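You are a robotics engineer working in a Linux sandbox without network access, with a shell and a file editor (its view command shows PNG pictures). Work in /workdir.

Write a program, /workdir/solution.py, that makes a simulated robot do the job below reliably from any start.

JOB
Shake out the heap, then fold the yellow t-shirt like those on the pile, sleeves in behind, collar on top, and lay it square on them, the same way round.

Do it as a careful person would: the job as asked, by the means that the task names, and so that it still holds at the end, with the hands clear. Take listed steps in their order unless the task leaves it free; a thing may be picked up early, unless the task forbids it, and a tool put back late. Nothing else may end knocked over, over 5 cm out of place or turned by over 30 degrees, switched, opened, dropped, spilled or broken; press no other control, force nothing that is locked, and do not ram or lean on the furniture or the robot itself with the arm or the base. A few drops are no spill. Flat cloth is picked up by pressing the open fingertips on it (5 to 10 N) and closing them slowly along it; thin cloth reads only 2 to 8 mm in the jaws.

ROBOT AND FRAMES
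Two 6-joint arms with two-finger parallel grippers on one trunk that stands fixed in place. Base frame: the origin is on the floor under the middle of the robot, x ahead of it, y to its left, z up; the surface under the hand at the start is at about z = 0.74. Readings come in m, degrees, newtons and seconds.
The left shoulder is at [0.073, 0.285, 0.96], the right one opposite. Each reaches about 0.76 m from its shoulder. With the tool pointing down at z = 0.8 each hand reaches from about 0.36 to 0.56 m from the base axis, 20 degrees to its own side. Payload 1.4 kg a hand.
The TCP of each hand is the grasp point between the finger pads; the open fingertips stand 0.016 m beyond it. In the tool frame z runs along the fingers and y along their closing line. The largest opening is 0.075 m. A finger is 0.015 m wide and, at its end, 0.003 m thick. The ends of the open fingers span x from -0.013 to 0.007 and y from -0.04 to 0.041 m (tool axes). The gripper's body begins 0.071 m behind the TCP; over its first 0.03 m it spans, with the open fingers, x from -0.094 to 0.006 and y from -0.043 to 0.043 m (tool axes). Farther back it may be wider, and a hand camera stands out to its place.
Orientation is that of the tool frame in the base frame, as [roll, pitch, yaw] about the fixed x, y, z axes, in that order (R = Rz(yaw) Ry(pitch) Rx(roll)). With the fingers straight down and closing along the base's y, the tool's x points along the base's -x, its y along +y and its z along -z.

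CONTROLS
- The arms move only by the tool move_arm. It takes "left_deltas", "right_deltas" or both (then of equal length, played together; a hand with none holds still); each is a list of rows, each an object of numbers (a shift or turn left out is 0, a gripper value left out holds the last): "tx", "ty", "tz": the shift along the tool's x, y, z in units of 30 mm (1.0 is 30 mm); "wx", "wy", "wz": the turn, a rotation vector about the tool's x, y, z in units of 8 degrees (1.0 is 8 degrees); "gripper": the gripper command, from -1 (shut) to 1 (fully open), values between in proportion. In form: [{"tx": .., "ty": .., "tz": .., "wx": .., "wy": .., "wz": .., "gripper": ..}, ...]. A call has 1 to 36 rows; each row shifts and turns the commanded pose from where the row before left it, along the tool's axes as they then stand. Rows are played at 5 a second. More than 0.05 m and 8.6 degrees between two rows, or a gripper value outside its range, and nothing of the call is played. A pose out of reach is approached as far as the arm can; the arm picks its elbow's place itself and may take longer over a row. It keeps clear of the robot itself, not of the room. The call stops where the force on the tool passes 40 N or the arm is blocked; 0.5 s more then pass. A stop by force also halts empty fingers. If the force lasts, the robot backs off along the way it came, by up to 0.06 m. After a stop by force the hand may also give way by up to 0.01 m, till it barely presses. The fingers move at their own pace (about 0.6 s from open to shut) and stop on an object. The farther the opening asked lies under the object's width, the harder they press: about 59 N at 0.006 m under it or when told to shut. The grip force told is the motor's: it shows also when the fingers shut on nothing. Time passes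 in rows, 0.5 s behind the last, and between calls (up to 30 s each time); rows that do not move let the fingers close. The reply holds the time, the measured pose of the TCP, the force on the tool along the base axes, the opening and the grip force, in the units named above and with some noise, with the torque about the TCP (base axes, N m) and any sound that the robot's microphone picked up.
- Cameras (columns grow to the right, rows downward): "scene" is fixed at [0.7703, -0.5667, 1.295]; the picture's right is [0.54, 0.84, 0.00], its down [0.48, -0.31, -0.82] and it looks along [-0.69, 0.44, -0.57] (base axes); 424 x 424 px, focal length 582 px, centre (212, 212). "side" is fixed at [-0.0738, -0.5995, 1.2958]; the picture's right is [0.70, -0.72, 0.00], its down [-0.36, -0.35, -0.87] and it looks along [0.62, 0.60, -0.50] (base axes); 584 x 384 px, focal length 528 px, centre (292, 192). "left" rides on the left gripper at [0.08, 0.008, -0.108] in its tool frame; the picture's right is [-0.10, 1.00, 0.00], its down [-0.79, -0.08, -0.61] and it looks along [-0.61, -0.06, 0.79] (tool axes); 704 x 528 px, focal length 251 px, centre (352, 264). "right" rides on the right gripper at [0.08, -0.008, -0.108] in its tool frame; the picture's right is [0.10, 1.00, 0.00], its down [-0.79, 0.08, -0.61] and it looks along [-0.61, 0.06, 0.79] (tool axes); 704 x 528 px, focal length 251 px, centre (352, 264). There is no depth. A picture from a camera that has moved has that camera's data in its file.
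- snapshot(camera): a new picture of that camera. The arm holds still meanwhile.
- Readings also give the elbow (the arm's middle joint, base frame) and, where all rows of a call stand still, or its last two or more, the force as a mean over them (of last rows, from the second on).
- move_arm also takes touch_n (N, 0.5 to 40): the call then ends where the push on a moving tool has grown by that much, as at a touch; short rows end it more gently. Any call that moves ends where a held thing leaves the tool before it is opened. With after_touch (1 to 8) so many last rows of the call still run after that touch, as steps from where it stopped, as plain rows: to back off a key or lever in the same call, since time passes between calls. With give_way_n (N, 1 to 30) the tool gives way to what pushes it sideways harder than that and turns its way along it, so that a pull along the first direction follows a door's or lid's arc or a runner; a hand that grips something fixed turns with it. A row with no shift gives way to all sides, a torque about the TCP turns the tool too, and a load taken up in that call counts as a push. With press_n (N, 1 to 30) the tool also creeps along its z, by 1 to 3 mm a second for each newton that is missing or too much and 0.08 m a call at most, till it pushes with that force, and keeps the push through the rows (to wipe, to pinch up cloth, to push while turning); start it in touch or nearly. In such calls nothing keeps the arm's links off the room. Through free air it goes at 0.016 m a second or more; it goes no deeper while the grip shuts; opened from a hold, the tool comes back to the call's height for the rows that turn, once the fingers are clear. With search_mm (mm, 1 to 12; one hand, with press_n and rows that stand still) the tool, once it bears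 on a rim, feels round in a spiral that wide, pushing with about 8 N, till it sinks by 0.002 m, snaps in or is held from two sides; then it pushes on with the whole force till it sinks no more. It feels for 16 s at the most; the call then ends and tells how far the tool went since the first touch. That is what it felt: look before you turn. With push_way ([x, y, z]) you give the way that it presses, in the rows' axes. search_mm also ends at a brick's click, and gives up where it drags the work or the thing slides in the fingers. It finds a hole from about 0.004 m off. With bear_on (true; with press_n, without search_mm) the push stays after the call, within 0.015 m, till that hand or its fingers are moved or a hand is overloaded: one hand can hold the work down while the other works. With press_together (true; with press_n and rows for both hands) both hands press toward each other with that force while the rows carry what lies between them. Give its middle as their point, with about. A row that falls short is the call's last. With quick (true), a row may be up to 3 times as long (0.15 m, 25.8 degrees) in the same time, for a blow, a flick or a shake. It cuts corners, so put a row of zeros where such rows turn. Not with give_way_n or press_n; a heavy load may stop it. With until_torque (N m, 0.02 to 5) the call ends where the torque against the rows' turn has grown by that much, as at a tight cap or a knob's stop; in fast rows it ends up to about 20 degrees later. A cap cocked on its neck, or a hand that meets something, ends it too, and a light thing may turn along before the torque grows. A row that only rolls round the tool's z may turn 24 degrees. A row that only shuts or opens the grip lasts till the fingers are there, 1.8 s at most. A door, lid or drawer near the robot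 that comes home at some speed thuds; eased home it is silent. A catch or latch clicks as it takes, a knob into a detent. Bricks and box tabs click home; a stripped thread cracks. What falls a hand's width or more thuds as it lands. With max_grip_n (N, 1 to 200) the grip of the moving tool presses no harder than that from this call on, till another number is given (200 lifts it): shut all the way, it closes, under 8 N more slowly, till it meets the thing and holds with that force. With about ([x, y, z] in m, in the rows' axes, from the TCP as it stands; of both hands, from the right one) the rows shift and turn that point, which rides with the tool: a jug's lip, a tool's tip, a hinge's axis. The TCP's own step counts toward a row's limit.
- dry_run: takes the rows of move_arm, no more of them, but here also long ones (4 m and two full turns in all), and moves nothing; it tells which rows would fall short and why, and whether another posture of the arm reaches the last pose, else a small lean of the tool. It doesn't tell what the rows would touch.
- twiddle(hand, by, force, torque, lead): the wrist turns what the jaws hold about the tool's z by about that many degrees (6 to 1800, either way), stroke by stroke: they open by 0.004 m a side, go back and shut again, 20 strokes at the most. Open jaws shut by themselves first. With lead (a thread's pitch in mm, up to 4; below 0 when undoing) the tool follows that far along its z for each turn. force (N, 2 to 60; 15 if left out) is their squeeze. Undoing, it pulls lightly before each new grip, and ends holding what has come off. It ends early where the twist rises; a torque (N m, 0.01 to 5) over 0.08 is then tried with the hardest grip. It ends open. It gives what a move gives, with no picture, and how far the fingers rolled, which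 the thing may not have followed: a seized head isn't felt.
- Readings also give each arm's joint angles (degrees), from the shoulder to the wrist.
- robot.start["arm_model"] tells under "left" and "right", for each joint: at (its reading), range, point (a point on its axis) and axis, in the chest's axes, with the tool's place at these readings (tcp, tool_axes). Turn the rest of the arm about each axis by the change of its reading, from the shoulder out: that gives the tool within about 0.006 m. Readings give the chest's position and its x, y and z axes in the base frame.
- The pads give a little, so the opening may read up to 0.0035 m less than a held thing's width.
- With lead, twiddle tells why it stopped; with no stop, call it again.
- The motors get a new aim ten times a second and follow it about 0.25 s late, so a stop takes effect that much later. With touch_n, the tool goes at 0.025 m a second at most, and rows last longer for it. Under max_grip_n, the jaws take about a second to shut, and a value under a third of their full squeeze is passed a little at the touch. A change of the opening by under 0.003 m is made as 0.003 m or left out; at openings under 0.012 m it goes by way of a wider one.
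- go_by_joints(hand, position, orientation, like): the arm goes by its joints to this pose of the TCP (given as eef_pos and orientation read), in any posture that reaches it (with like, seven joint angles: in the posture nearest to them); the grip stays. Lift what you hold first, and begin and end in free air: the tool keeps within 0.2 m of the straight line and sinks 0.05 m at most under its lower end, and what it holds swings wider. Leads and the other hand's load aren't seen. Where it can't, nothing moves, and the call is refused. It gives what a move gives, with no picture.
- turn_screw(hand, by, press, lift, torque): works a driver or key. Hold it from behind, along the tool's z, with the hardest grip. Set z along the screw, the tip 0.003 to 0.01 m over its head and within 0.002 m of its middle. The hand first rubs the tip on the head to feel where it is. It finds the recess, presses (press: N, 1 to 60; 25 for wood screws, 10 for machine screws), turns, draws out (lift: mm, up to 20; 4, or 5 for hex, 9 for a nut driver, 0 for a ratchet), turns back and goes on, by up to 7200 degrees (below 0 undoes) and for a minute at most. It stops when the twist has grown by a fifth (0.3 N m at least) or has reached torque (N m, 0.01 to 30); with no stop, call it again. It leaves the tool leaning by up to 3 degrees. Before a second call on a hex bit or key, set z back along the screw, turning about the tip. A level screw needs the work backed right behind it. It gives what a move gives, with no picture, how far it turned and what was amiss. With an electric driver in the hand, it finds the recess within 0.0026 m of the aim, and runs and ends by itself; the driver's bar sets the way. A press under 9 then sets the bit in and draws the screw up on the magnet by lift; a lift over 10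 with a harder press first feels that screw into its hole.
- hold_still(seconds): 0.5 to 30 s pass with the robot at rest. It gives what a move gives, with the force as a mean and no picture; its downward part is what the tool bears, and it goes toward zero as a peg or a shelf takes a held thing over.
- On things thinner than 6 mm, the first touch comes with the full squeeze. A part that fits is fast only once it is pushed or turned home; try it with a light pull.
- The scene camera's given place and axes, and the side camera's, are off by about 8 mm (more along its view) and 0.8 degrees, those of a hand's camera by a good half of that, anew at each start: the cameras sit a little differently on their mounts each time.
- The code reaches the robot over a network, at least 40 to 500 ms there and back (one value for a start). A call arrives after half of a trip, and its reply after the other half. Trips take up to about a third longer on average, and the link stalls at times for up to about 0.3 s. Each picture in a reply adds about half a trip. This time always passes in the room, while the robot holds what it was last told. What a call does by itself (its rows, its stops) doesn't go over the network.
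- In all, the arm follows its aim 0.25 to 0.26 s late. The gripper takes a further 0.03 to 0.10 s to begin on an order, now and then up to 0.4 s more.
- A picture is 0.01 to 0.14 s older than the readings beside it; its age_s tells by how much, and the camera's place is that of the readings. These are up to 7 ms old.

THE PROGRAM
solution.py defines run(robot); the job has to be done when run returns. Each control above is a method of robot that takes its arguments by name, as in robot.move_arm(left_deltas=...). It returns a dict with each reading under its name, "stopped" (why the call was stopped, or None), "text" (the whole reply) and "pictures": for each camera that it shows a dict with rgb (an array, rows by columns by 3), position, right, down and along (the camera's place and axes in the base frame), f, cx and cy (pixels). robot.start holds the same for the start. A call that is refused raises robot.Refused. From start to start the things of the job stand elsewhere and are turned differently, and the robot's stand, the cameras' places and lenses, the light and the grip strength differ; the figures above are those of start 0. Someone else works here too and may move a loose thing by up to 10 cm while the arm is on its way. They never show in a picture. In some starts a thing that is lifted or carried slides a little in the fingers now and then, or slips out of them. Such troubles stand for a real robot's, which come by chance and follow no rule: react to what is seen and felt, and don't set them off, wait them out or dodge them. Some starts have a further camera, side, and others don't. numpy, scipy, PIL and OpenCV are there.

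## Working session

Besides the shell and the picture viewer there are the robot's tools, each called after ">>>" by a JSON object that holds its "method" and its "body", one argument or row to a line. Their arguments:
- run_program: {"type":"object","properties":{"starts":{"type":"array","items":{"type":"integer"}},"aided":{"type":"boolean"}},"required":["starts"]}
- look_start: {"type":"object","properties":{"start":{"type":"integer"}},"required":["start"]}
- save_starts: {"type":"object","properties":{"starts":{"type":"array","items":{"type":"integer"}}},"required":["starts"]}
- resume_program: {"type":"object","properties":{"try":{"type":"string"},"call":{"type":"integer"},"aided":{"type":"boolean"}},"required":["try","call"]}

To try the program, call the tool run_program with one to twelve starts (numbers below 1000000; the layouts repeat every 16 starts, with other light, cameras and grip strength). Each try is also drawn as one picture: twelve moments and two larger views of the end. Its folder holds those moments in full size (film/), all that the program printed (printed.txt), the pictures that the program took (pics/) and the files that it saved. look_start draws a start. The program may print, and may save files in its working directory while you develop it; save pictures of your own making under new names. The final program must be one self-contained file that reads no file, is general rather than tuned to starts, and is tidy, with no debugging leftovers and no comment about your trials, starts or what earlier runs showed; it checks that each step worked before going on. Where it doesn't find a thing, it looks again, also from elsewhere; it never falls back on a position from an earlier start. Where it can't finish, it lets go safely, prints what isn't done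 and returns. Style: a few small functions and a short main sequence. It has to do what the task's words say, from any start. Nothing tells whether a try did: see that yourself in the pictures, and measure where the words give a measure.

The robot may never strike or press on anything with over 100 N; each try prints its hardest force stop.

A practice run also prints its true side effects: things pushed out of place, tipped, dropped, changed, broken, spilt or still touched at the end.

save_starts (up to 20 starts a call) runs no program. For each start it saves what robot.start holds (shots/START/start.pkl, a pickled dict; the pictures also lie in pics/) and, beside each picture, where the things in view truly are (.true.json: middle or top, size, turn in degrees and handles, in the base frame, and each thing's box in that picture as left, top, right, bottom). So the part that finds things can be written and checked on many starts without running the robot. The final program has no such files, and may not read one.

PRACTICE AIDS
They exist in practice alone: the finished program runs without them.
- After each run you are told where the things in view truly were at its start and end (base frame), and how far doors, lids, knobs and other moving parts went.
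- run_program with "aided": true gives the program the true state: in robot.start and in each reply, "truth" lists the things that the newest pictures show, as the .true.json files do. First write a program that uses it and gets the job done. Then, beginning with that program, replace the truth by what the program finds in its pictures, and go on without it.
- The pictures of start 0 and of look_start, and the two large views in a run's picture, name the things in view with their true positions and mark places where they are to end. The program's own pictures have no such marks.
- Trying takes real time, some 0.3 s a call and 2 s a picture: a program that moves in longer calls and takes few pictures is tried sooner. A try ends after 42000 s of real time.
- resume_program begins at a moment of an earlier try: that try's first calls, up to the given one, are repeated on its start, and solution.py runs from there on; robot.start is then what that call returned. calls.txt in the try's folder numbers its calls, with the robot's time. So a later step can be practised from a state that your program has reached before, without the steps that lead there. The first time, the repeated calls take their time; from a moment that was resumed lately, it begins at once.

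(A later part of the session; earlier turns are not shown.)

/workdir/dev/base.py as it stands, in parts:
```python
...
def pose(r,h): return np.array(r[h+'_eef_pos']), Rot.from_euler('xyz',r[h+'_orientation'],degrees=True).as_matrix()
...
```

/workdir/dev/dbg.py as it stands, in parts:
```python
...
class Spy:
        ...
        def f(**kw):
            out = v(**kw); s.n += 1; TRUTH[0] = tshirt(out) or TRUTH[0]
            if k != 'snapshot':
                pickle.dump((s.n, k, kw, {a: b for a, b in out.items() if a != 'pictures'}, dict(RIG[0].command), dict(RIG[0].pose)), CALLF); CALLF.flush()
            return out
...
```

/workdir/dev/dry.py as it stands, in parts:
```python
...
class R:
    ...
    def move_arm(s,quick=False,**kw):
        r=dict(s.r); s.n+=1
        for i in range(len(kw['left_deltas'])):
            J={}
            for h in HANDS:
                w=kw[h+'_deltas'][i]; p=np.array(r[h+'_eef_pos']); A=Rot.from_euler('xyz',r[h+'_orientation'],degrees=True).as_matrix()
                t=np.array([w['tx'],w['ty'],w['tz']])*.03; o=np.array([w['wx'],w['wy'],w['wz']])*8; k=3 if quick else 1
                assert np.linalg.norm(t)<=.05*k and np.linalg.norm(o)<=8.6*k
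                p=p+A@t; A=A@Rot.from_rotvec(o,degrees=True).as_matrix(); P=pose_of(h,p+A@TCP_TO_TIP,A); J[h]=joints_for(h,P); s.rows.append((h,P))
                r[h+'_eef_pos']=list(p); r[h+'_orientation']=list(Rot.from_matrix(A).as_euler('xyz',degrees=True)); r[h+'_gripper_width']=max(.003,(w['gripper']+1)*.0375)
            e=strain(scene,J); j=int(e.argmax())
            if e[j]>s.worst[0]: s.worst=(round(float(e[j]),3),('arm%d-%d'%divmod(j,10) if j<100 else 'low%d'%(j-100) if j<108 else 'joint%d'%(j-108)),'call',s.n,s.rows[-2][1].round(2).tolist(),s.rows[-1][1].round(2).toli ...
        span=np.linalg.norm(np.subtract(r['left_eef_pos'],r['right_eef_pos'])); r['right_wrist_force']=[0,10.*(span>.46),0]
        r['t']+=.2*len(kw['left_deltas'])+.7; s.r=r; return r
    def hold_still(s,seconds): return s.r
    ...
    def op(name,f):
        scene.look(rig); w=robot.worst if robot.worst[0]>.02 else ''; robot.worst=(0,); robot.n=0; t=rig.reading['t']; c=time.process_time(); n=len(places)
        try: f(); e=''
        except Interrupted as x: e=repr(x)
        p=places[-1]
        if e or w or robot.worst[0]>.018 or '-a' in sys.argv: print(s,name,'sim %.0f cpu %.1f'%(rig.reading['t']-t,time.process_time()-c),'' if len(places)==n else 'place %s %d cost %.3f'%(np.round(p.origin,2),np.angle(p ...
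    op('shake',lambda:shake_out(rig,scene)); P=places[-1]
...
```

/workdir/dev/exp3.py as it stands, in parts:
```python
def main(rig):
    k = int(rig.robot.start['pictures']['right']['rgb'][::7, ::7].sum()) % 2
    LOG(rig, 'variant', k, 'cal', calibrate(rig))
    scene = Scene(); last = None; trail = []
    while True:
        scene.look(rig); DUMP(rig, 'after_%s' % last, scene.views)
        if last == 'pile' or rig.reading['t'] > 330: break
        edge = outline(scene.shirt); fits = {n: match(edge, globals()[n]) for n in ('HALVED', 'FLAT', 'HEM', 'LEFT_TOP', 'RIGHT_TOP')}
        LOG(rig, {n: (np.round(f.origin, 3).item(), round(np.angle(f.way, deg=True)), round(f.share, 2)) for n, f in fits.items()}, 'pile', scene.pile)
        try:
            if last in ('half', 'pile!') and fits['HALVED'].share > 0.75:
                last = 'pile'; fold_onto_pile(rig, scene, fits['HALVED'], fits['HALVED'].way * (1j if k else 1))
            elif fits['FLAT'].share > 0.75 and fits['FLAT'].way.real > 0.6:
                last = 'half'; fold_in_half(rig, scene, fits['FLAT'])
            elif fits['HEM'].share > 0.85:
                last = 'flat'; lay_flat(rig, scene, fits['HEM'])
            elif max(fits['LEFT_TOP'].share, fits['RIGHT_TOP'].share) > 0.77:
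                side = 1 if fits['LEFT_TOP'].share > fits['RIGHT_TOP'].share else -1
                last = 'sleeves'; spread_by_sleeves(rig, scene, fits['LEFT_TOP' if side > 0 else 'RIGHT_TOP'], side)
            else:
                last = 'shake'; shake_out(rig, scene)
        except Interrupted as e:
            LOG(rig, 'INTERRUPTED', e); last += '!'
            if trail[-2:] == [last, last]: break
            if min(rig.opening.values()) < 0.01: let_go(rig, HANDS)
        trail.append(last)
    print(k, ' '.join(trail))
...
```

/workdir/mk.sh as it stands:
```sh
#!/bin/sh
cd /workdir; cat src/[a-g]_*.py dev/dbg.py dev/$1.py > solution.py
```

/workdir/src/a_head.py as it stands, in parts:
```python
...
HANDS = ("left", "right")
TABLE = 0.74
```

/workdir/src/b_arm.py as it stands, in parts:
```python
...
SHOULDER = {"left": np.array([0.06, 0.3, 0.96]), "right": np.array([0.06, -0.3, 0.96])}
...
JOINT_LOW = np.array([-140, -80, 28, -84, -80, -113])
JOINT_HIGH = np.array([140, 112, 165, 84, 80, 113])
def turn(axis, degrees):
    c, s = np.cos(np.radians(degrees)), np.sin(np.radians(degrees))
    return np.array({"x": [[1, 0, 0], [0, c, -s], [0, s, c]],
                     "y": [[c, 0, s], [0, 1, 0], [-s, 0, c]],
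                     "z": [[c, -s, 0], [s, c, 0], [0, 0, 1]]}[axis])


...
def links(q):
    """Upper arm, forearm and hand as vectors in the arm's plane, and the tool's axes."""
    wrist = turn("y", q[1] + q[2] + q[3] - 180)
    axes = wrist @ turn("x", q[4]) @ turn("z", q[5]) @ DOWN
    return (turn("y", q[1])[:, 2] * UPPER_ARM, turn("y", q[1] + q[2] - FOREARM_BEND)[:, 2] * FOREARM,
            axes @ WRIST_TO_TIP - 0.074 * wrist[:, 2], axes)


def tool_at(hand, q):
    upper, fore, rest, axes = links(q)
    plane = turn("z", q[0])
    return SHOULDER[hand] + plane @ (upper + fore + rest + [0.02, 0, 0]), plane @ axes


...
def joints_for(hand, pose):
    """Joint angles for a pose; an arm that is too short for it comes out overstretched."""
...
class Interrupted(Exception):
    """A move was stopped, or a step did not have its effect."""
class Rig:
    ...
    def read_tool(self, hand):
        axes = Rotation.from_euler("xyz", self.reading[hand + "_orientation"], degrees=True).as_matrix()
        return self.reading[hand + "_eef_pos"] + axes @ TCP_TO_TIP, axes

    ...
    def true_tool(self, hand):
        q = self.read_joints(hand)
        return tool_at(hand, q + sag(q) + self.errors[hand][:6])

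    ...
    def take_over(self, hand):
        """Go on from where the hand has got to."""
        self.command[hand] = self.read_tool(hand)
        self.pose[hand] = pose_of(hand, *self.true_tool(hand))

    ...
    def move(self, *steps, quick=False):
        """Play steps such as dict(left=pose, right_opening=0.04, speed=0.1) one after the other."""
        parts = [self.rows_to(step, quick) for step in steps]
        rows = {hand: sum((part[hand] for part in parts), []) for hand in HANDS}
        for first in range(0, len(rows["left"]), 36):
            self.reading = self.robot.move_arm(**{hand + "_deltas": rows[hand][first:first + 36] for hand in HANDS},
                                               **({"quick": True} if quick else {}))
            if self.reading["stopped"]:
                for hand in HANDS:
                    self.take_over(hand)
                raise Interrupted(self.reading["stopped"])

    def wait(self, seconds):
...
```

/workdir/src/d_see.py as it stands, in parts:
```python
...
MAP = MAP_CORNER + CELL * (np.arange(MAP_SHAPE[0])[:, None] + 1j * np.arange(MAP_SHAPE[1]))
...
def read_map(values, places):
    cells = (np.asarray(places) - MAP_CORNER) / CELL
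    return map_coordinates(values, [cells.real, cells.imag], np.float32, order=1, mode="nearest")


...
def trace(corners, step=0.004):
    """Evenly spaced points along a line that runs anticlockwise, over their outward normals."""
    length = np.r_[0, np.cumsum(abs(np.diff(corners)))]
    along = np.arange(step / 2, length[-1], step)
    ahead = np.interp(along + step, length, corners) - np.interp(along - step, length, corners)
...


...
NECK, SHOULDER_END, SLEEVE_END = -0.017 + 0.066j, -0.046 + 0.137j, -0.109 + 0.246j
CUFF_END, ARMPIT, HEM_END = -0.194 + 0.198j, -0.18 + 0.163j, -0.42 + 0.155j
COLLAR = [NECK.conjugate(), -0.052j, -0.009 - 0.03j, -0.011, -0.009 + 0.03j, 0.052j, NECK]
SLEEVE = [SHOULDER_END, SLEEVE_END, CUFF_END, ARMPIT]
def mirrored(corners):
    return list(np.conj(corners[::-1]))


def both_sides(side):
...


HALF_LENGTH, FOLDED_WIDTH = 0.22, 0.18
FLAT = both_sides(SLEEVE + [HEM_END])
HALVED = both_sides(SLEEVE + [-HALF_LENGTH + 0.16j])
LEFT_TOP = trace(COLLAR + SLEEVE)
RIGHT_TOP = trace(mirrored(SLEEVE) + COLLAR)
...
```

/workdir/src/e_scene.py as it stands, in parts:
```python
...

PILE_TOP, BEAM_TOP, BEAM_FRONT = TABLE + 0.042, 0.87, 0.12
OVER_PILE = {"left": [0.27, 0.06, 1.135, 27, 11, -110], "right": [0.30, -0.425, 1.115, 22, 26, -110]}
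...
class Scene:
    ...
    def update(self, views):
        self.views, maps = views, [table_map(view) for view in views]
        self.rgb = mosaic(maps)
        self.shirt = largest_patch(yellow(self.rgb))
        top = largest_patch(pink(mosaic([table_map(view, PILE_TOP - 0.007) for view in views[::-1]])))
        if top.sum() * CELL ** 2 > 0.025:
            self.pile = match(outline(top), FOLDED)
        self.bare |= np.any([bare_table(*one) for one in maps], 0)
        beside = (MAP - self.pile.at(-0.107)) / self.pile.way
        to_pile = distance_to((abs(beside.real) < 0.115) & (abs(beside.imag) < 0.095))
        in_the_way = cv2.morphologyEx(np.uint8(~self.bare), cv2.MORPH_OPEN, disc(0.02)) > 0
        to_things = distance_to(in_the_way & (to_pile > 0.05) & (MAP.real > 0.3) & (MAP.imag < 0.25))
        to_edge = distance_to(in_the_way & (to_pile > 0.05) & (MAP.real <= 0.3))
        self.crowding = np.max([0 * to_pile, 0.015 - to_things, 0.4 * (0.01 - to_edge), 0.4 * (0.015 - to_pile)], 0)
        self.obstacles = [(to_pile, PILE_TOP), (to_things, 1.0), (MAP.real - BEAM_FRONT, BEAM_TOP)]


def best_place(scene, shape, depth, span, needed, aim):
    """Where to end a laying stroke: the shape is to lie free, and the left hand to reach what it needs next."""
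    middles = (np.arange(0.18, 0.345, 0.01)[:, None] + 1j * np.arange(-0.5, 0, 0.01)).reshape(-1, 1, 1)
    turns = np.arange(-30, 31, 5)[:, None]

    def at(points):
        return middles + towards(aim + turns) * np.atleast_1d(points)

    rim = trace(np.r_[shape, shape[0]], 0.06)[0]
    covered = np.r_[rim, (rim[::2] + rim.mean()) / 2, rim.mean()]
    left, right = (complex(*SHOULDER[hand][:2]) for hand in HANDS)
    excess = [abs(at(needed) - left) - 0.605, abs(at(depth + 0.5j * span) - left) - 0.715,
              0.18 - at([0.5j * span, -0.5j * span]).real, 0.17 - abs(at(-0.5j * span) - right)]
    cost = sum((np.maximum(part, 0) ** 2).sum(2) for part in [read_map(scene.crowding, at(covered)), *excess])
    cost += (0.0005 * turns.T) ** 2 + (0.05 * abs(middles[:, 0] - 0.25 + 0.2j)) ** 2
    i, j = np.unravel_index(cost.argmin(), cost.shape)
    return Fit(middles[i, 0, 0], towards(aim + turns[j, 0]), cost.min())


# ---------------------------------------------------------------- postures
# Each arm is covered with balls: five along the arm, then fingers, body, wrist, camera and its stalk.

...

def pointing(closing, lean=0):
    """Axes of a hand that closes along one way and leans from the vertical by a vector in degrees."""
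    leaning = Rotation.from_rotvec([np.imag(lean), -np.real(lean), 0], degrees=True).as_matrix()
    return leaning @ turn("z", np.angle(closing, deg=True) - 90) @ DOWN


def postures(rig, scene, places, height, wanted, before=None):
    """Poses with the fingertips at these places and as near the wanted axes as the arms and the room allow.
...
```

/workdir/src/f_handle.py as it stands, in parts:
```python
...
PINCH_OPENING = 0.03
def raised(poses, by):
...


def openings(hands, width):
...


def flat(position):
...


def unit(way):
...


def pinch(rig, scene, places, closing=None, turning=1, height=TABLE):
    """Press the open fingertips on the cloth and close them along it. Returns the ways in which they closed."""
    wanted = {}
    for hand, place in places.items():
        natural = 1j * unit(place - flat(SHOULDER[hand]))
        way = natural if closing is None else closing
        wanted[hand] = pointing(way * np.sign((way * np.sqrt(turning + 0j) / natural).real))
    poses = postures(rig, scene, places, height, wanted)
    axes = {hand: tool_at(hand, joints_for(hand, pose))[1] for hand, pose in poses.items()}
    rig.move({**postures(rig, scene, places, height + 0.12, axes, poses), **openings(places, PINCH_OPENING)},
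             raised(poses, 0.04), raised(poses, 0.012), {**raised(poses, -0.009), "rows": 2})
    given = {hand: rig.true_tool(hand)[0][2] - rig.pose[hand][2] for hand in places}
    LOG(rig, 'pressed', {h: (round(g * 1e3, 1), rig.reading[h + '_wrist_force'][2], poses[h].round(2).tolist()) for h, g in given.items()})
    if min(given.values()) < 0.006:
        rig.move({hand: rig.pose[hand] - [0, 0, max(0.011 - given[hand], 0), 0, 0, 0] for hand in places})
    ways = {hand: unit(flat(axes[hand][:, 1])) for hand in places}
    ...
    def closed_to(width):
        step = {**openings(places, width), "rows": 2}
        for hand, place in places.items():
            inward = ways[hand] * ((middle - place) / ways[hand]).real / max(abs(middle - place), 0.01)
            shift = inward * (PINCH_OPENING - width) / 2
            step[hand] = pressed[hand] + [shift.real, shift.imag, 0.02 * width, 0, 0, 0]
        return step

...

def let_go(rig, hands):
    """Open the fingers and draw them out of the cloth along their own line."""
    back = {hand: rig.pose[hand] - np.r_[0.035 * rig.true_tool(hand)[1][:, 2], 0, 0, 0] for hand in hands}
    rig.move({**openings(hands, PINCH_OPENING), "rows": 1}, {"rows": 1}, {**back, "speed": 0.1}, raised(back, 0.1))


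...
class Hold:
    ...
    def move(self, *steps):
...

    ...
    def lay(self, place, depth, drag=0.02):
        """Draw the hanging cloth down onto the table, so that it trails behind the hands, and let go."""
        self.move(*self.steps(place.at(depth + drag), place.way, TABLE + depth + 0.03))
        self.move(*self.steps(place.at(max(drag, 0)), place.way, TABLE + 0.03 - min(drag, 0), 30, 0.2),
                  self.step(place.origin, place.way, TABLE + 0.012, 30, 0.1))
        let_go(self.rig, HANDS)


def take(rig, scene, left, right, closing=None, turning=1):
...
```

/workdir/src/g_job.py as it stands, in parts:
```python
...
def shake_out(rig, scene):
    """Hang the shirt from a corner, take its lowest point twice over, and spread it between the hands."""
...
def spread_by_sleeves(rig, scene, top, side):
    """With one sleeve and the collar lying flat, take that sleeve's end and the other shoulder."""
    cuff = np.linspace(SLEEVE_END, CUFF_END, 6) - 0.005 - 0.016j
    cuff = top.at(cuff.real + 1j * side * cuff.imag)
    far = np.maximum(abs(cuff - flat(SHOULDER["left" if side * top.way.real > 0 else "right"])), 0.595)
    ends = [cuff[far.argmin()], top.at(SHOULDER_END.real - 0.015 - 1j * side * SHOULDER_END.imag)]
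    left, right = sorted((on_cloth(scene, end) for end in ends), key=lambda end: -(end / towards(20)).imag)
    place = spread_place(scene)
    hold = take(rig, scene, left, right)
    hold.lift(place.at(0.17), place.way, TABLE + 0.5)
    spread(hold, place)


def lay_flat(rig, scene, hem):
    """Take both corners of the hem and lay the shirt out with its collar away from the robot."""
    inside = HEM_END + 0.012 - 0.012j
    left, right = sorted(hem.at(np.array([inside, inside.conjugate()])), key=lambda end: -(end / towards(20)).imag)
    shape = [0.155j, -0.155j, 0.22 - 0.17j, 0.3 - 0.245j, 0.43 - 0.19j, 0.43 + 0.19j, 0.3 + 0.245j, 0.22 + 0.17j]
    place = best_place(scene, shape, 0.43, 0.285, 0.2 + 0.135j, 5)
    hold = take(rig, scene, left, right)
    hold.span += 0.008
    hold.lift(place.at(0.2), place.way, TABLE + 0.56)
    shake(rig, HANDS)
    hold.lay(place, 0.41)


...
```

View /workdir/dev/m1.png

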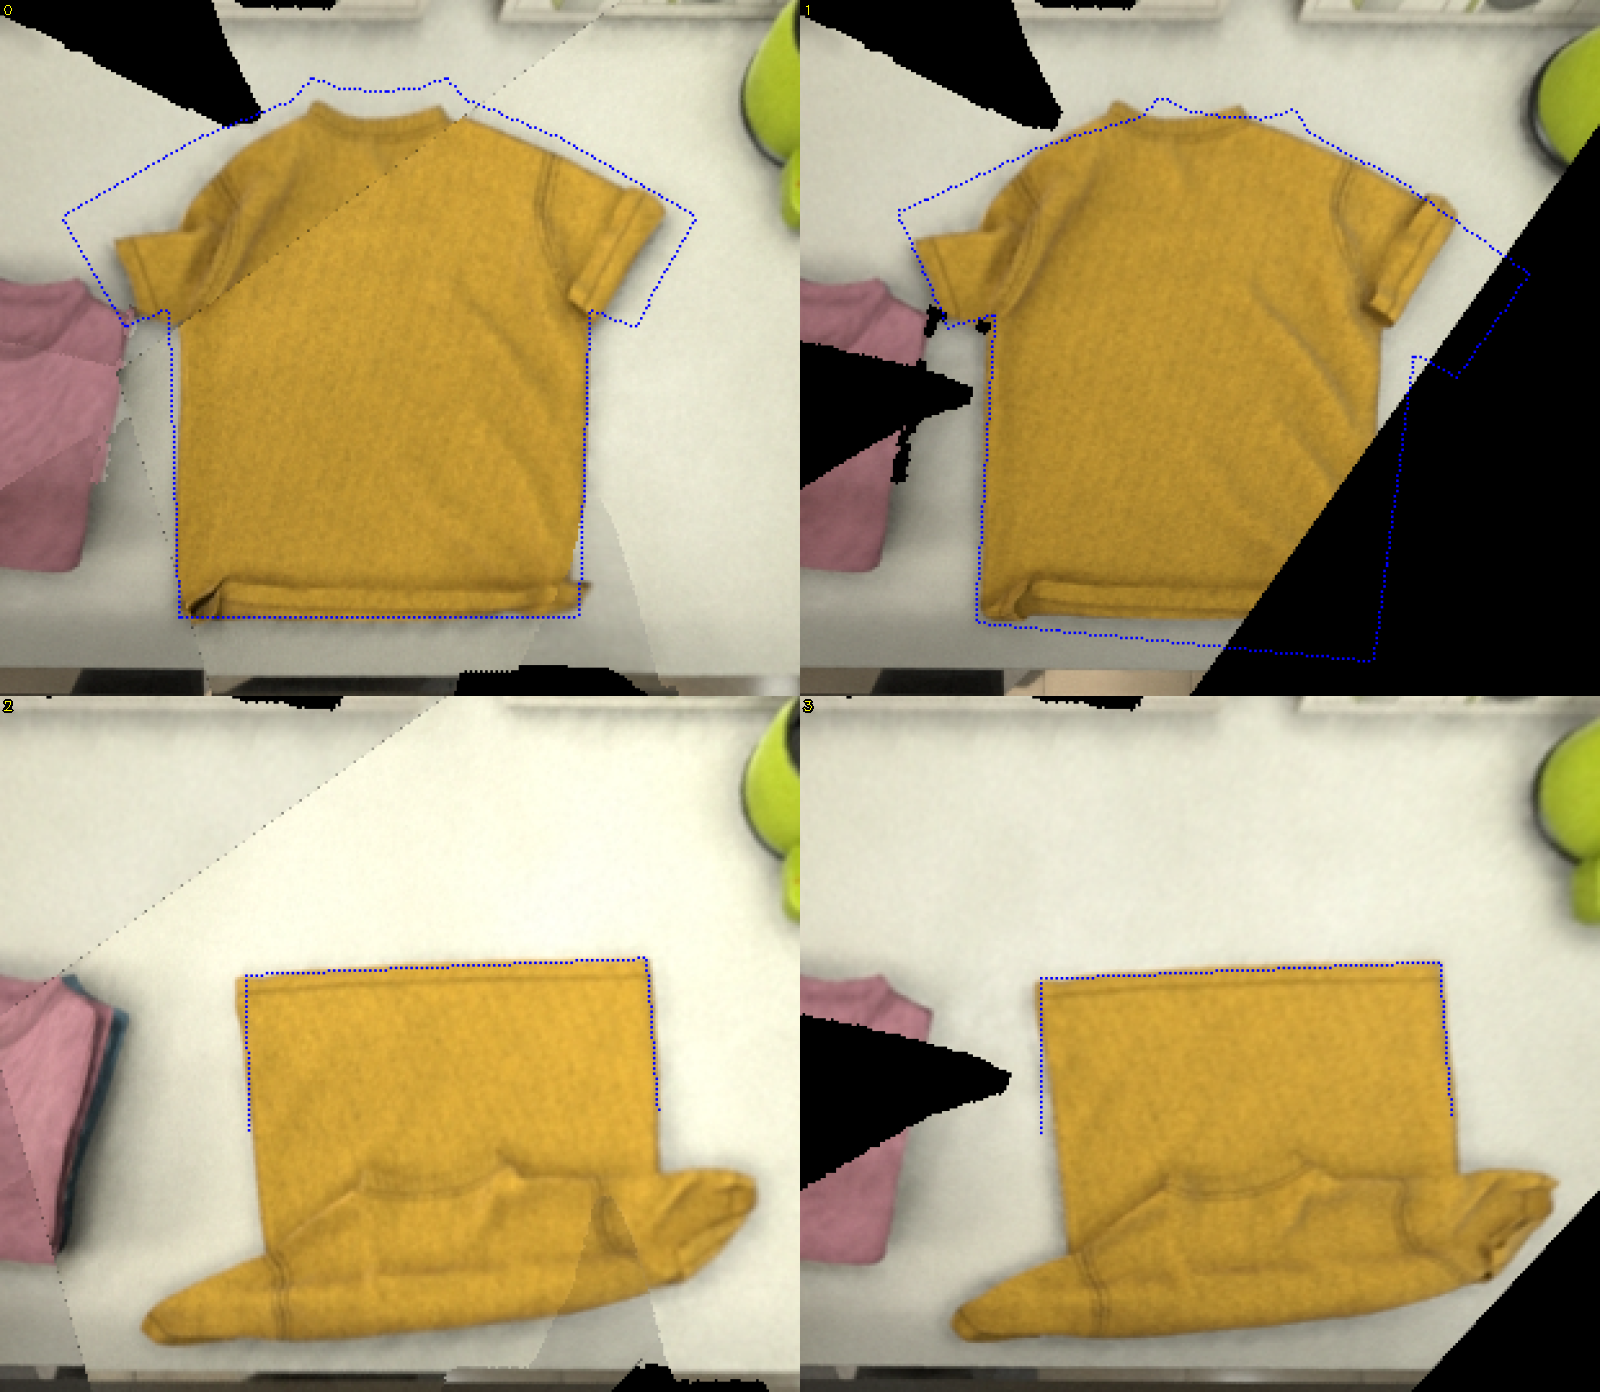

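```bash
cd /workdir && python3 - <<'E'
def sub(p,*pairs):
    s=open(p).read()
    for old,new in zip(pairs[::2],pairs[1::2]):
        assert s.count(old)==1,(p,old,s.count(old)); s=s.replace(old,new)
    open(p,'w').write(s)
open('dev/edit.py','w').write('''def sub(p,*pairs):
    p='/workdir/'+p; s=open(p).read()
    for old,new in zip(pairs[::2],pairs[1::2]):
        assert s.count(old)==1,(p,old,s.count(old)); s=s.replace(old,new)
    open(p,'w').write(s)
''')
sub('src/b_arm.py','''            if self.reading["stopped"]:
                for hand in HANDS:
                    self.take_over(hand)
                raise Interrupted(self.reading["stopped"])
''','''            short = [line for line in self.reading["text"].splitlines() if "out of reach" in line]
            if self.reading["stopped"] or short:
                for hand in HANDS:
                    self.take_over(hand)
                raise Interrupted(self.reading["stopped"] or short[0])
        if max(np.linalg.norm(self.read_tool(hand)[0] - self.command[hand][0]) for hand in HANDS) > 0.045:
            for hand in HANDS:
                self.take_over(hand)
            raise Interrupted("a hand did not get to its place")
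''')
sub('src/d_see.py','''FLAT = both_sides(SLEEVE + [HEM_END])
HALVED = both_sides(SLEEVE + [-HALF_LENGTH + 0.16j])
''','''YOKE = trace([SHOULDER_END.conjugate()] + COLLAR + [SHOULDER_END])
FLANK = [-0.21 + 0.16j, -0.38 + 0.155j]
FLAT = np.hstack([YOKE, trace(FLANK), trace(mirrored(FLANK))])
HALVED = np.hstack([YOKE, trace([-HALF_LENGTH + 0.15j, -HALF_LENGTH - 0.15j], 0.012)])
''')
sub('src/e_scene.py','PILE_TOP, BEAM_TOP, BEAM_FRONT = TABLE + 0.042, 0.87, 0.12','PILE_TOP = TABLE + 0.042',
'''(to_pile, PILE_TOP), (to_things, 1.0), (MAP.real - BEAM_FRONT, BEAM_TOP)]''','''(to_pile, PILE_TOP), (to_things, 1.0)]''',
'0.18 - at([0.5j * span, -0.5j * span]).real, 0.17 - abs(at(-0.5j * span) - right)]','2 * (0.2 - at([0.5j * span, -0.5j * span]).real), 0.17 - abs(at(-0.5j * span) - right)]',
'np.arange(0.18, 0.345, 0.01)','np.arange(0.19, 0.355, 0.01)')
s=open('src/e_scene.py').read()
a=s.index('# Each arm is covered'); b=s.index('def pointing')
s=s[:a]+'''# Each arm is covered with balls (x, y, z, radius): six from the upper arm to the wrist, then those of the hand.

HAND_BALLS = np.array([[-0.012, 0, -0.025, 0.034], [-0.002, 0.03, -0.07, 0.019], [-0.002, -0.03, -0.07, 0.019],
                       [-0.077, 0.024, -0.082, 0.026], [-0.077, -0.024, -0.082, 0.026], [-0.055, 0, -0.17, 0.042],
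                       [0.09, 0, -0.138, 0.019], [0.027, 0, -0.143, 0.021]])
RADII = np.r_[[0.062] * 5, 0.042, HAND_BALLS[:, 3]]


def balls(hand, q):
    upper, fore, rest, axes = links(q)
    centres = np.vstack([np.outer([0.5, 1, 1, 1, 1], upper) + np.outer([0, 0, 0.33, 0.66, 1], fore),
                         upper + fore + turn("y", q[1] + q[2] + q[3] - 180) @ [0.075, 0, -0.078],
                         upper + fore + rest + HAND_BALLS[:, :3] @ axes.T])
    return SHOULDER[hand] + (centres + [0.02, 0, 0]) @ turn("z", q[0]).T


def from_trunk(x, y, z):
    """Distance from the beam that carries the arms, and from their two posts."""
    ahead, above = x - 0.159, abs(z - 0.83) - 0.027
    beam = np.linalg.norm(np.maximum([ahead, abs(y) - 0.44, above], 0), axis=0) + np.minimum(np.maximum(ahead, above), 0) * (abs(y) < 0.44)
    return np.minimum(beam, np.linalg.norm([x - 0.054, abs(y) - 0.3, np.maximum(z - 0.977, 0)], axis=0) - 0.06)


def strain(scene, joints):
    """By how much the arms go beyond their ranges, into each other and into the things around, in metres."""
    left, right = (balls(hand, joints[hand]) for hand in HANDS)
    between = np.linalg.norm(left[:, None] - right, axis=2) - RADII[:, None] - RADII
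    trunk = from_trunk(*np.vstack([left[6:], right[6:]]).T) - np.tile(RADII[6:], 2)
    x, y, z = np.vstack([left[7:], right[7:]]).T
    things = [np.maximum(read_map(distance, x + 1j * y), z - top) for distance, top in scene.obstacles]
    room = np.min(things + [z - TABLE - 0.01], 0) - np.tile(RADII[7:], 2)
    beyond = [0.002 * (np.maximum(JOINT_LOW - q, q - JOINT_HIGH) + 1.5) for q in joints.values()]
    return np.maximum(0, np.concatenate([-0.01 - between.ravel(), 0.015 - trunk, 0.002 - room, *beyond]))


'''+s[b:]
open('src/e_scene.py','w').write(s)
sub('src/f_handle.py','''def let_go(rig, hands):
    """Open the fingers and draw them out of the cloth along their own line."""
    back = {hand: rig.pose[hand] - np.r_[0.035 * rig.true_tool(hand)[1][:, 2], 0, 0, 0] for hand in hands}
    rig.move({**openings(hands, PINCH_OPENING), "rows": 1}, {"rows": 1}, {**back, "speed": 0.1}, raised(back, 0.1))
''','''def let_go(rig, scene, hands):
    """Open the fingers and lift them out of the cloth."""
    here = {hand: rig.pose[hand] for hand in hands}
    places, height = {hand: flat(here[hand]) for hand in hands}, max(pose[2] for pose in here.values())
    axes = {hand: tool_at(hand, joints_for(hand, here[hand]))[1] for hand in hands}
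    clear = postures(rig, scene, places, height + 0.035, axes, here)
    rig.move({**raised(here, 0.002), **openings(hands, PINCH_OPENING), "rows": 1}, {"rows": 2}, {**clear, "speed": 0.1},
             postures(rig, scene, places, height + 0.14, axes, clear))
''','0.02 * width, 0, 0, 0]','0.1 * width, 0, 0, 0]','let_go(self.rig, HANDS)','let_go(self.rig, self.scene, HANDS)',
'TABLE + 0.03 - min(drag, 0), 30, 0.2)','TABLE + 0.03 - min(drag, 0), 20, 0.2)','TABLE + 0.012, 30, 0.1)','TABLE + 0.012, 20, 0.1)')
sub('src/g_job.py','    let_go(rig, HANDS)','    let_go(rig, scene, HANDS)','inside = HEM_END + 0.012 - 0.012j','inside = HEM_END + 0.008 - 0.017j',
'''    hold = take(rig, scene, left, right)
    hold.span += 0.008''','''    hold = take(rig, scene, left, right, left - right)
    hold.span += 0.008''',
'''        natural = 1j''' if 0 else 'def lay_flat(rig, scene, hem):','def lay_flat(rig, scene, hem):')
sub('src/f_handle.py','way = natural if closing is None else closing','way = natural if closing is None else unit(closing)')
sub('dev/exp3.py','let_go(rig, HANDS)','let_go(rig, scene, HANDS)')
sub('dev/dry.py',"('arm%d-%d'%divmod(j,10) if j<100 else 'low%d'%(j-100) if j<108 else 'joint%d'%(j-108))","('arm%d-%d'%divmod(j,14) if j<196 else 'trunk%d-%d'%divmod(j-196,8) if j<212 else 'room%d-%d'%divmod(j-212,7) if j<226 else 'joint%d'%(j-226))",
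"r['t']+=.2*","r['text']=''; r['t']+=.2*",">.018 or '-a'",">.008 or '-a'","robot.worst if robot.worst[0]>.018 else","robot.worst if robot.worst[0]>.008 else","if robot.worst[0]>.02 else","if robot.worst[0]>.008 else")
E
./mk.sh exp3; time python3 dev/dry.py -v 2>&1 | tail -60; grep -c strained /tmp/dry/log.txt
```

```text
1 shake sim 61 cpu 0.7 place (0.24-0.21j) 10 cost 0.001 (0.019, 'trunk1-6', 'call', 4, [0.27, 0.06, 1.0, 5.37, -0.0, 30.0], [0.22, -0.26, 0.72, -9.39, -0.0, 0.0])  
1 sleeveL sim 28 cpu 0.7 place (0.24-0.21j) 10 cost 0.001 (0.019, 'room1-3', 'call', 4, [0.46, -0.05, 0.92, 20.29, 0.68, 10.45], [0.36, -0.38, 0.92, 0.33, -0.77, 1.39])  
1 sleeveR sim 0 cpu 0.1 place (0.24-0.21j) 10 cost 0.001 0 Interrupted('out of reach') 
1 flat sim 24 cpu 0.8 place (0.19-0.1j) 0 cost 0.081 (0.011, 'room1-3', 'call', 1, [0.48, -0.03, 0.92, 18.94, 0.96, 60.92], [0.5, -0.32, 0.92, 32.62, 9.59, -19.76])  
1 pile sim 24 cpu 0.9  (0.017, 'arm5-11', 'call', 7, [0.27, 0.24, 0.92, 7.69, 10.77, -58.5], [0.38, 0.19, 0.92, 33.15, 1.79, 10.18])  
1 pile sim 21 cpu 0.8  (0.012, 'trunk0-6', 'call', 1, [0.28, -0.26, 0.79, 43.28, 13.12, 13.64], [0.41, -0.34, 0.78, 5.62, -2.13, -21.55])  
2 sleeveR sim 28 cpu 0.8 place (0.28-0.33j) 20 cost 0.019 (0.017, 'room1-3', 'call', 12, [0.31, -0.08, 0.92, 13.67, 18.89, -49.4], [0.47, -0.51, 0.92, 22.95, 14.58, -15.51])  
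4 sleeveL sim 27 cpu 0.9 place (0.29-0.35j) 25 cost 0.013 (0.013, 'room1-3', 'call', 1, [0.44, -0.15, 0.79, 28.44, -0.01, -0.02], [0.43, -0.5, 0.78, 1.06, 0.0, 0.0])  
4 sleeveR sim 28 cpu 0.8 place (0.29-0.35j) 25 cost 0.013 (0.015, 'arm5-0', 'call', 1, [0.23, -0.16, 0.82, 4.96, 0.24, 0.06], [0.57, -0.3, 0.82, 8.18, 2.76, -0.31])  
6 pile sim 23 cpu 0.8  (0.01, 'arm5-4', 'call', 7, [0.27, 0.14, 0.91, 10.93, 3.27, -40.34], [0.39, 0.12, 0.92, 26.83, 13.92, 34.25])  
7 shake sim 59 cpu 0.6 place (0.25-0.26j) 10 cost 0.003 (0.016, 'trunk1-6', 'call', 3, [0.27, 0.01, 1.0, 6.42, -0.0, 30.0], [0.24, -0.36, 0.72, -7.02, 0.05, -0.42])  
7 sleeveR sim 28 cpu 0.8 place (0.25-0.26j) 10 cost 0.003 (0.01, 'trunk0-4', 'call', 13, [0.21, -0.03, 0.79, 0.36, -10.6, -40.85], [0.29, -0.5, 0.79, 11.54, 16.06, 22.53])  
7 pile sim 23 cpu 0.9  (0.013, 'arm5-3', 'call', 7, [0.21, 0.12, 0.91, 11.11, 5.21, -13.62], [0.33, 0.15, 0.92, 24.55, 23.21, 46.46])  
8 shake sim 61 cpu 0.7 place (0.24-0.27j) 10 cost 0.004 (0.019, 'trunk1-6', 'call', 4, [0.27, -0.0, 1.0, 6.42, 0.0, 30.0], [0.23, -0.31, 0.72, -9.33, 0.0, -0.0])  
8 sleeveR sim 28 cpu 0.8 place (0.24-0.27j) 10 cost 0.004 (0.013, 'room1-3', 'call', 2, [0.23, -0.07, 0.72, 0.42, -0.0, -0.0], [0.52, -0.3, 0.72, 0.49, -0.0, 0.0])  
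8 flat sim 24 cpu 0.8 place (0.19-0.25j) 0 cost 0.057 (0.01, 'room1-3', 'call', 2, [0.51, -0.09, 0.73, 20.72, 15.09, 35.55], [0.55, -0.36, 0.72, 22.32, 4.88, 12.26])  
10 pile sim 22 cpu 0.9  (0.009, 'arm5-4', 'call', 5, [0.31, -0.04, 1.12, 34.0, 0.46, 32.65], [0.45, 0.01, 1.12, 40.96, 8.95, -9.96])  
11 pile sim 23 cpu 0.8  (0.009, 'arm5-4', 'call', 7, [0.29, 0.15, 0.93, 15.34, 0.2, -47.11], [0.41, 0.13, 0.93, 27.61, 13.24, 34.6])  
14 sleeveL sim 0 cpu 0.1 place (0.29-0.35j) 25 cost 0.016 0 Interrupted('out of reach') 
14 sleeveR sim 28 cpu 0.9 place (0.29-0.35j) 25 cost 0.016 (0.015, 'arm5-0', 'call', 1, [0.23, -0.16, 0.82, 4.96, 0.24, 0.06], [0.57, -0.3, 0.82, 8.18, 2.76, -0.31])  
5
real	1m35.346s
user	1m35.111s
sys	0m0.350s
```

```bash
cd /workdir && python3 - <<'E'
exec(open('dev/edit.py').read())
sub('src/f_handle.py','poses = postures(rig, scene, places, height, wanted)','poses = raised(postures(rig, scene, places, height - 0.012, wanted), 0.012)')
sub('dev/exp3.py',"rig.reading['t'] > 330","rig.reading['t'] > 350",
"""            if last in ('half', 'pile!')""","""            if trail[-2:] == [last, last] and last != 'shake!':
                last = 'shake'; shake_out(rig, scene)
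            elif last in ('half', 'pile!')""",
"if trail[-2:] == [last, last]: break","if trail[-2:] == ['shake!'] * 2: break",
"fits['HALVED'].share > 0.75","fits['HALVED'].share > 0.7","fits['FLAT'].share > 0.75 and","fits['FLAT'].share > 0.72 and",
"np.round(f.origin, 3).item()","np.round(f.origin, 2).item()","'pile', scene.pile)","'pile', np.round(scene.pile.origin, 3), round(np.angle(scene.pile.way, deg=True)))")
E
./mk.sh exp3; python3 dev/dry.py 1 8 | cut -c1-150
```

```text
1 flat sim 24 cpu 0.6 place (0.19-0.1j) 0 cost 0.081 (0.01, 'room1-3', 'call', 1, [0.48, -0.03, 0.91, 18.35, 2.5, 58.54], [0.51, -0.32, 0.91, 35.89, 8
1 half sim 20 cpu 0.6 place (0.3-0.17j) -29 cost 0.003 (0.009, 'room0-1', 'call', 2, [0.38, 0.03, 0.72, 0.96, -1.65, -46.58], [0.38, -0.23, 0.72, 0.35
1 pile sim 23 cpu 0.8  (0.015, 'arm5-11', 'call', 7, [0.27, 0.25, 0.93, 10.48, 8.95, -62.52], [0.38, 0.19, 0.93, 34.78, 2.27, 10.18])  
1 pile sim 21 cpu 0.8  (0.011, 'room1-3', 'call', 3, [0.28, -0.26, 0.73, 25.25, 6.92, 14.67], [0.41, -0.34, 0.72, 0.35, 0.0, -21.67])  
8 flat sim 24 cpu 0.7 place (0.19-0.25j) 0 cost 0.057 (0.013, 'room1-3', 'call', 2, [0.51, -0.09, 0.73, 37.1, 22.24, 27.17], [0.55, -0.36, 0.72, 20.46
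```

>>> {"method": "run_program", "body": {
  "starts": [0,1,2,3,4,5,6,7,8,10,11,14],
  "aided": true
}}

```text
start 0: the program ran to its end; ended at 229 s after 104 calls; force stops 0; side effects: none; picture: runs/009_start0/film.png
truly, at the start (base frame, m): yellow t-shirt middle [0.434, -0.311, 0.772], its own corners (two of the hem, then the upper outer ends) [[0.43, -0.232, 0.741], [0.438, -0.304, 0.741], [0.336, -0.36, 0.741], [0.511, -0.256, 0.741]], the middle of its top edge [0.412, -0.395, 0.745], 20% lying open; folded pink t-shirt middle [0.438, 0.077, 0.771], turned -69.0 degrees; folded blue t-shirt middle [0.446, 0.086, 0.75], turned -72.0 degrees
truly, at the end (base frame, m): yellow t-shirt middle [0.34, -0.29, 0.747], its own corners (two of the hem, then the upper outer ends) [[0.432, -0.078, 0.742], [0.49, -0.339, 0.742], [0.351, -0.463, 0.756], [0.218, -0.099, 0.743]], the middle of its top edge [0.315, -0.335, 0.746], 66% lying open; folded pink t-shirt middle [0.438, 0.077, 0.771], turned -69.0 degrees; folded blue t-shirt middle [0.446, 0.086, 0.75], turned -72.0 degrees
1 shake sleeves sleeves! shake! shake!

start 1: the program ran to its end; ended at 365 s after 156 calls; force stops 0; side effects: none; picture: runs/009_start1/film.png
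truly, at the start (base frame, m): yellow t-shirt middle [0.334, -0.211, 0.772], its own corners (two of the hem, then the upper outer ends) [[0.33, -0.132, 0.741], [0.338, -0.204, 0.741], [0.236, -0.26, 0.741], [0.411, -0.156, 0.741]], the middle of its top edge [0.312, -0.295, 0.745], 20% lying open; folded pink t-shirt middle [0.327, 0.176, 0.771], turned -118.0 degrees; folded blue t-shirt middle [0.336, 0.18, 0.75], turned -121.0 degrees; mini blender base middle [0.539, -0.453, 0.782], turned -90.0 degrees; hair towel middle [0.502, -0.661, 0.761], its own corners [[0.578, -0.585, 0.743], [0.51, -0.642, 0.743], [0.363, -0.607, 0.778], [0.466, -0.784, 0.746]], 28% lying open
truly, at the end (base frame, m): yellow t-shirt middle [0.297, -0.216, 0.749], its own corners (two of the hem, then the upper outer ends) [[0.426, -0.214, 0.752], [0.312, -0.463, 0.742], [0.476, -0.272, 0.741], [0.281, -0.027, 0.754]], the middle of its top edge [0.314, -0.069, 0.742], 50% lying open; folded pink t-shirt middle [0.327, 0.176, 0.771], turned -118.0 degrees; folded blue t-shirt middle [0.336, 0.18, 0.75], turned -121.0 degrees; mini blender base middle [0.539, -0.453, 0.782], turned -90.0 degrees
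1 shake sleeves flat half pile! pile! shake sleeves!

start 2: the program ran to its end; ended at 322 s after 139 calls; force stops 0; side effects: none; picture: runs/009_start2/film.png
truly, at the start (base frame, m): yellow t-shirt middle [0.362, -0.358, 0.774], its own corners (two of the hem, then the upper outer ends) [[0.318, -0.351, 0.741], [0.368, -0.331, 0.742], [0.478, -0.349, 0.741], [0.322, -0.416, 0.741]], the middle of its top edge [0.392, -0.359, 0.796], 18% lying open; folded pink t-shirt middle [0.338, 0.029, 0.771], turned -109.0 degrees; folded blue t-shirt middle [0.347, 0.031, 0.75], turned -112.0 degrees; mini blender base middle [0.589, -0.603, 0.782], turned -90.0 degrees
truly, at the end (base frame, m): yellow t-shirt middle [0.395, -0.272, 0.749], its own corners (two of the hem, then the upper outer ends) [[0.222, -0.124, 0.756], [0.221, -0.4, 0.758], [0.455, -0.41, 0.744], [0.53, -0.089, 0.744]], the middle of its top edge [0.582, -0.314, 0.742], 71% lying open; folded pink t-shirt middle [0.338, 0.029, 0.771], turned -109.0 degrees; folded blue t-shirt middle [0.347, 0.031, 0.75], turned -112.0 degrees
0 shake sleeves flat sleeves flat shake! shake!

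start 3: the program ran to its end; ended at 261 s after 103 calls; force stops 0; side effects: none; picture: runs/009_start3/film.png
truly, at the start (base frame, m): yellow t-shirt middle [0.384, -0.311, 0.772], its own corners (two of the hem, then the upper outer ends) [[0.38, -0.232, 0.741], [0.388, -0.304, 0.741], [0.286, -0.36, 0.741], [0.461, -0.256, 0.741]], the middle of its top edge [0.362, -0.395, 0.745], 20% lying open; folded pink t-shirt middle [0.329, 0.084, 0.771], turned -102.0 degrees; folded blue t-shirt middle [0.339, 0.082, 0.75], turned -104.0 degrees; mini blender base middle [0.589, -0.553, 0.782], turned -90.0 degrees
truly, at the end (base frame, m): yellow t-shirt middle [0.346, -0.281, 0.747], its own corners (two of the hem, then the upper outer ends) [[0.529, -0.272, 0.745], [0.462, -0.045, 0.753], [0.233, -0.12, 0.747], [0.363, -0.482, 0.759]], the middle of its top edge [0.315, -0.34, 0.747], 68% lying open; folded pink t-shirt middle [0.329, 0.084, 0.771], turned -102.0 degrees; folded blue t-shirt middle [0.339, 0.082, 0.75], turned -104.0 degrees
1 shake! shake sleeves shake! shake!

start 4: the program ran to its end; ended at 256 s after 116 calls; force stops 0; side effects: none; picture: runs/009_start4/film.png
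truly, at the start (base frame, m): yellow t-shirt middle [0.362, -0.358, 0.774], its own corners (two of the hem, then the upper outer ends) [[0.318, -0.351, 0.741], [0.368, -0.331, 0.742], [0.478, -0.349, 0.741], [0.322, -0.416, 0.741]], the middle of its top edge [0.392, -0.359, 0.796], 18% lying open; folded pink t-shirt middle [0.341, 0.036, 0.771], turned -106.0 degrees; folded blue t-shirt middle [0.351, 0.037, 0.75], turned -109.0 degrees; mini blender base middle [0.589, -0.603, 0.782], turned -90.0 degrees
truly, at the end (base frame, m): yellow t-shirt middle [0.369, -0.279, 0.768], its own corners (two of the hem, then the upper outer ends) [[0.348, -0.351, 0.757], [0.324, -0.324, 0.759], [0.317, -0.296, 0.741], [0.323, -0.208, 0.741]], the middle of its top edge [0.429, -0.358, 0.742], 18% lying open; folded pink t-shirt middle [0.341, 0.036, 0.771], turned -106.0 degrees; folded blue t-shirt middle [0.351, 0.037, 0.75], turned -109.0 degrees
0 shake sleeves flat shake! shake!

start 5: the program ran to its end; ended at 255 s after 119 calls; force stops 0; side effects: none; picture: runs/009_start5/film.png
truly, at the start (base frame, m): yellow t-shirt middle [0.312, -0.308, 0.774], its own corners (two of the hem, then the upper outer ends) [[0.268, -0.301, 0.741], [0.318, -0.281, 0.742], [0.428, -0.299, 0.741], [0.272, -0.366, 0.741]], the middle of its top edge [0.342, -0.309, 0.796], 18% lying open; folded pink t-shirt middle [0.381, 0.074, 0.771], turned -94.0 degrees; folded blue t-shirt middle [0.391, 0.073, 0.75], turned -96.0 degrees; mini blender base middle [0.539, -0.553, 0.782], turned -90.0 degrees
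truly, at the end (base frame, m): yellow t-shirt middle [0.353, 0.092, 0.799], its own corners (two of the hem, then the upper outer ends) [[0.433, 0.096, 0.783], [0.416, 0.069, 0.796], [0.387, 0.091, 0.785], [0.39, 0.115, 0.783]], the middle of its top edge [0.451, 0.057, 0.783], 27% lying open; folded pink t-shirt middle [0.381, 0.073, 0.771], turned -94.0 degrees; folded blue t-shirt middle [0.391, 0.073, 0.75], turned -96.0 degrees
0 shake sleeves flat half pile

start 6: the program ran to its end; ended at 281 s after 118 calls; force stops 0; side effects: tee pile was pushed out of place; picture: runs/009_start6/film.png
truly, at the start (base frame, m): yellow t-shirt middle [0.366, -0.305, 0.772], its own corners (two of the hem, then the upper outer ends) [[0.37, -0.384, 0.741], [0.362, -0.312, 0.741], [0.464, -0.255, 0.741], [0.289, -0.36, 0.741]], the middle of its top edge [0.388, -0.221, 0.745], 21% lying open; folded pink t-shirt middle [0.34, 0.098, 0.771], turned -97.0 degrees; folded blue t-shirt middle [0.35, 0.094, 0.75], turned -100.0 degrees; mini blender base middle [0.589, -0.553, 0.782], turned -90.0 degrees
truly, at the end (base frame, m): yellow t-shirt middle [0.303, 0.188, 0.792], its own corners (two of the hem, then the upper outer ends) [[0.256, 0.169, 0.793], [0.242, 0.121, 0.783], [0.3, 0.116, 0.783], [0.343, 0.106, 0.785]], the middle of its top edge [0.438, 0.192, 0.779], 25% lying open; folded pink t-shirt middle [0.354, 0.106, 0.771], turned -102.0 degrees; folded blue t-shirt middle [0.364, 0.149, 0.75], turned -100.0 degrees
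0 shake flat! flat half pile! shake! shake!

start 7: the program ran to its end; ended at 274 s after 124 calls; force stops 0; side effects: kid tee is still touched; picture: runs/009_start7/film.png
truly, at the start (base frame, m): yellow t-shirt middle [0.334, -0.311, 0.772], its own corners (two of the hem, then the upper outer ends) [[0.33, -0.232, 0.741], [0.338, -0.304, 0.741], [0.236, -0.36, 0.741], [0.411, -0.256, 0.741]], the middle of its top edge [0.312, -0.395, 0.745], 20% lying open; folded pink t-shirt middle [0.296, 0.096, 0.771], turned -79.0 degrees; folded blue t-shirt middle [0.306, 0.108, 0.75], turned -81.0 degrees; mini blender base middle [0.539, -0.553, 0.782], turned -90.0 degrees
truly, at the end (base frame, m): yellow t-shirt middle [0.234, 0.078, 0.806], its own corners (two of the hem, then the upper outer ends) [[0.199, 0.006, 0.775], [0.172, 0.047, 0.742], [0.319, 0.116, 0.783], [0.24, 0.092, 0.782]], the middle of its top edge [0.38, 0.02, 0.788], 26% lying open; folded pink t-shirt middle [0.296, 0.097, 0.771], turned -80.0 degrees; folded blue t-shirt middle [0.306, 0.108, 0.75], turned -81.0 degrees
1 shake sleeves flat half pile

start 8: the program ran to its end; ended at 205 s after 96 calls; force stops 0; side effects: none; picture: runs/009_start8/film.png
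truly, at the start (base frame, m): yellow t-shirt middle [0.338, -0.308, 0.774], its own corners (two of the hem, then the upper outer ends) [[0.382, -0.315, 0.741], [0.332, -0.335, 0.742], [0.222, -0.317, 0.741], [0.378, -0.25, 0.741]], the middle of its top edge [0.308, -0.307, 0.796], 18% lying open; folded pink t-shirt middle [0.312, 0.086, 0.771], turned -96.0 degrees; folded blue t-shirt middle [0.322, 0.083, 0.75], turned -99.0 degrees; mini blender base middle [0.539, -0.553, 0.782], turned -90.0 degrees
truly, at the end (base frame, m): yellow t-shirt middle [0.313, -0.284, 0.748], its own corners (two of the hem, then the upper outer ends) [[0.423, -0.091, 0.742], [0.486, -0.354, 0.742], [0.304, -0.505, 0.749], [0.211, -0.082, 0.746]], the middle of its top edge [0.308, -0.31, 0.752], 64% lying open; folded pink t-shirt middle [0.312, 0.086, 0.771], turned -96.0 degrees; folded blue t-shirt middle [0.322, 0.083, 0.75], turned -99.0 degrees
1 shake sleeves shake! shake!

start 10: the program ran to its end; ended at 371 s after 154 calls; force stops 0; side effects: none; picture: runs/009_start10/film.png
truly, at the start (base frame, m): yellow t-shirt middle [0.388, -0.258, 0.774], its own corners (two of the hem, then the upper outer ends) [[0.432, -0.265, 0.741], [0.382, -0.285, 0.742], [0.272, -0.267, 0.741], [0.428, -0.2, 0.741]], the middle of its top edge [0.358, -0.257, 0.796], 18% lying open; folded pink t-shirt middle [0.364, 0.12, 0.771], turned -58.0 degrees; folded blue t-shirt middle [0.37, 0.125, 0.75], turned -60.0 degrees; mini blender base middle [0.589, -0.503, 0.782], turned -90.0 degrees
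truly, at the end (base frame, m): yellow t-shirt middle [0.293, -0.207, 0.749], its own corners (two of the hem, then the upper outer ends) [[0.384, -0.02, 0.742], [0.512, -0.288, 0.743], [0.295, -0.45, 0.749], [0.21, -0.022, 0.743]], the middle of its top edge [0.295, -0.202, 0.746], 58% lying open; folded pink t-shirt middle [0.364, 0.12, 0.771], turned -58.0 degrees; folded blue t-shirt middle [0.37, 0.125, 0.75], turned -60.0 degrees
1 shake shake shake shake! sleeves

start 11: the program ran to its end; ended at 248 s after 116 calls; force stops 0; side effects: none; picture: runs/009_start11/film.png
truly, at the start (base frame, m): yellow t-shirt middle [0.366, -0.305, 0.772], its own corners (two of the hem, then the upper outer ends) [[0.37, -0.384, 0.741], [0.362, -0.312, 0.741], [0.464, -0.256, 0.741], [0.289, -0.36, 0.741]], the middle of its top edge [0.388, -0.221, 0.745], 21% lying open; folded pink t-shirt middle [0.358, 0.084, 0.771], turned -99.0 degrees; folded blue t-shirt middle [0.367, 0.081, 0.75], turned -102.0 degrees; mini blender base middle [0.589, -0.553, 0.782], turned -90.0 degrees
truly, at the end (base frame, m): yellow t-shirt middle [0.408, 0.041, 0.787], its own corners (two of the hem, then the upper outer ends) [[0.346, -0.044, 0.777], [0.42, -0.069, 0.741], [0.452, -0.013, 0.741], [0.42, 0.056, 0.813]], the middle of its top edge [0.475, 0.144, 0.759], 30% lying open; folded pink t-shirt middle [0.358, 0.084, 0.771], turned -99.0 degrees; folded blue t-shirt middle [0.367, 0.081, 0.75], turned -102.0 degrees; leaflet middle [0.774, -0.038, 0.873], turned -90.0 degrees
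Interrupted('right hand out of reach, approached as far as the arm can: row 6 (row 6: the arm would meet the other arm; short by 0.014 m and 0.0 degre

start 14: the program ran to its end; ended at 369 s after 169 calls; force stops 0; side effects: none; picture: runs/009_start14/film.png
truly, at the start (base frame, m): yellow t-shirt middle [0.366, -0.355, 0.772], its own corners (two of the hem, then the upper outer ends) [[0.37, -0.434, 0.741], [0.362, -0.362, 0.741], [0.464, -0.306, 0.741], [0.289, -0.41, 0.741]], the middle of its top edge [0.388, -0.271, 0.745], 21% lying open; folded pink t-shirt middle [0.361, 0.026, 0.771], turned -105.0 degrees; folded blue t-shirt middle [0.371, 0.026, 0.75], turned -108.0 degrees; mini blender base middle [0.589, -0.603, 0.782], turned -90.0 degrees
truly, at the end (base frame, m): yellow t-shirt middle [0.341, -0.349, 0.749], its own corners (two of the hem, then the upper outer ends) [[0.198, -0.123, 0.756], [0.431, -0.217, 0.752], [0.448, -0.526, 0.741], [0.394, -0.236, 0.741]], the middle of its top edge [0.43, -0.473, 0.742], 44% lying open; folded pink t-shirt middle [0.349, 0.043, 0.771], turned -110.0 degrees; folded blue t-shirt middle [0.359, 0.045, 0.75], turned -112.0 degrees
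0 shake sleeves flat half pile! shake shake! shake!
```

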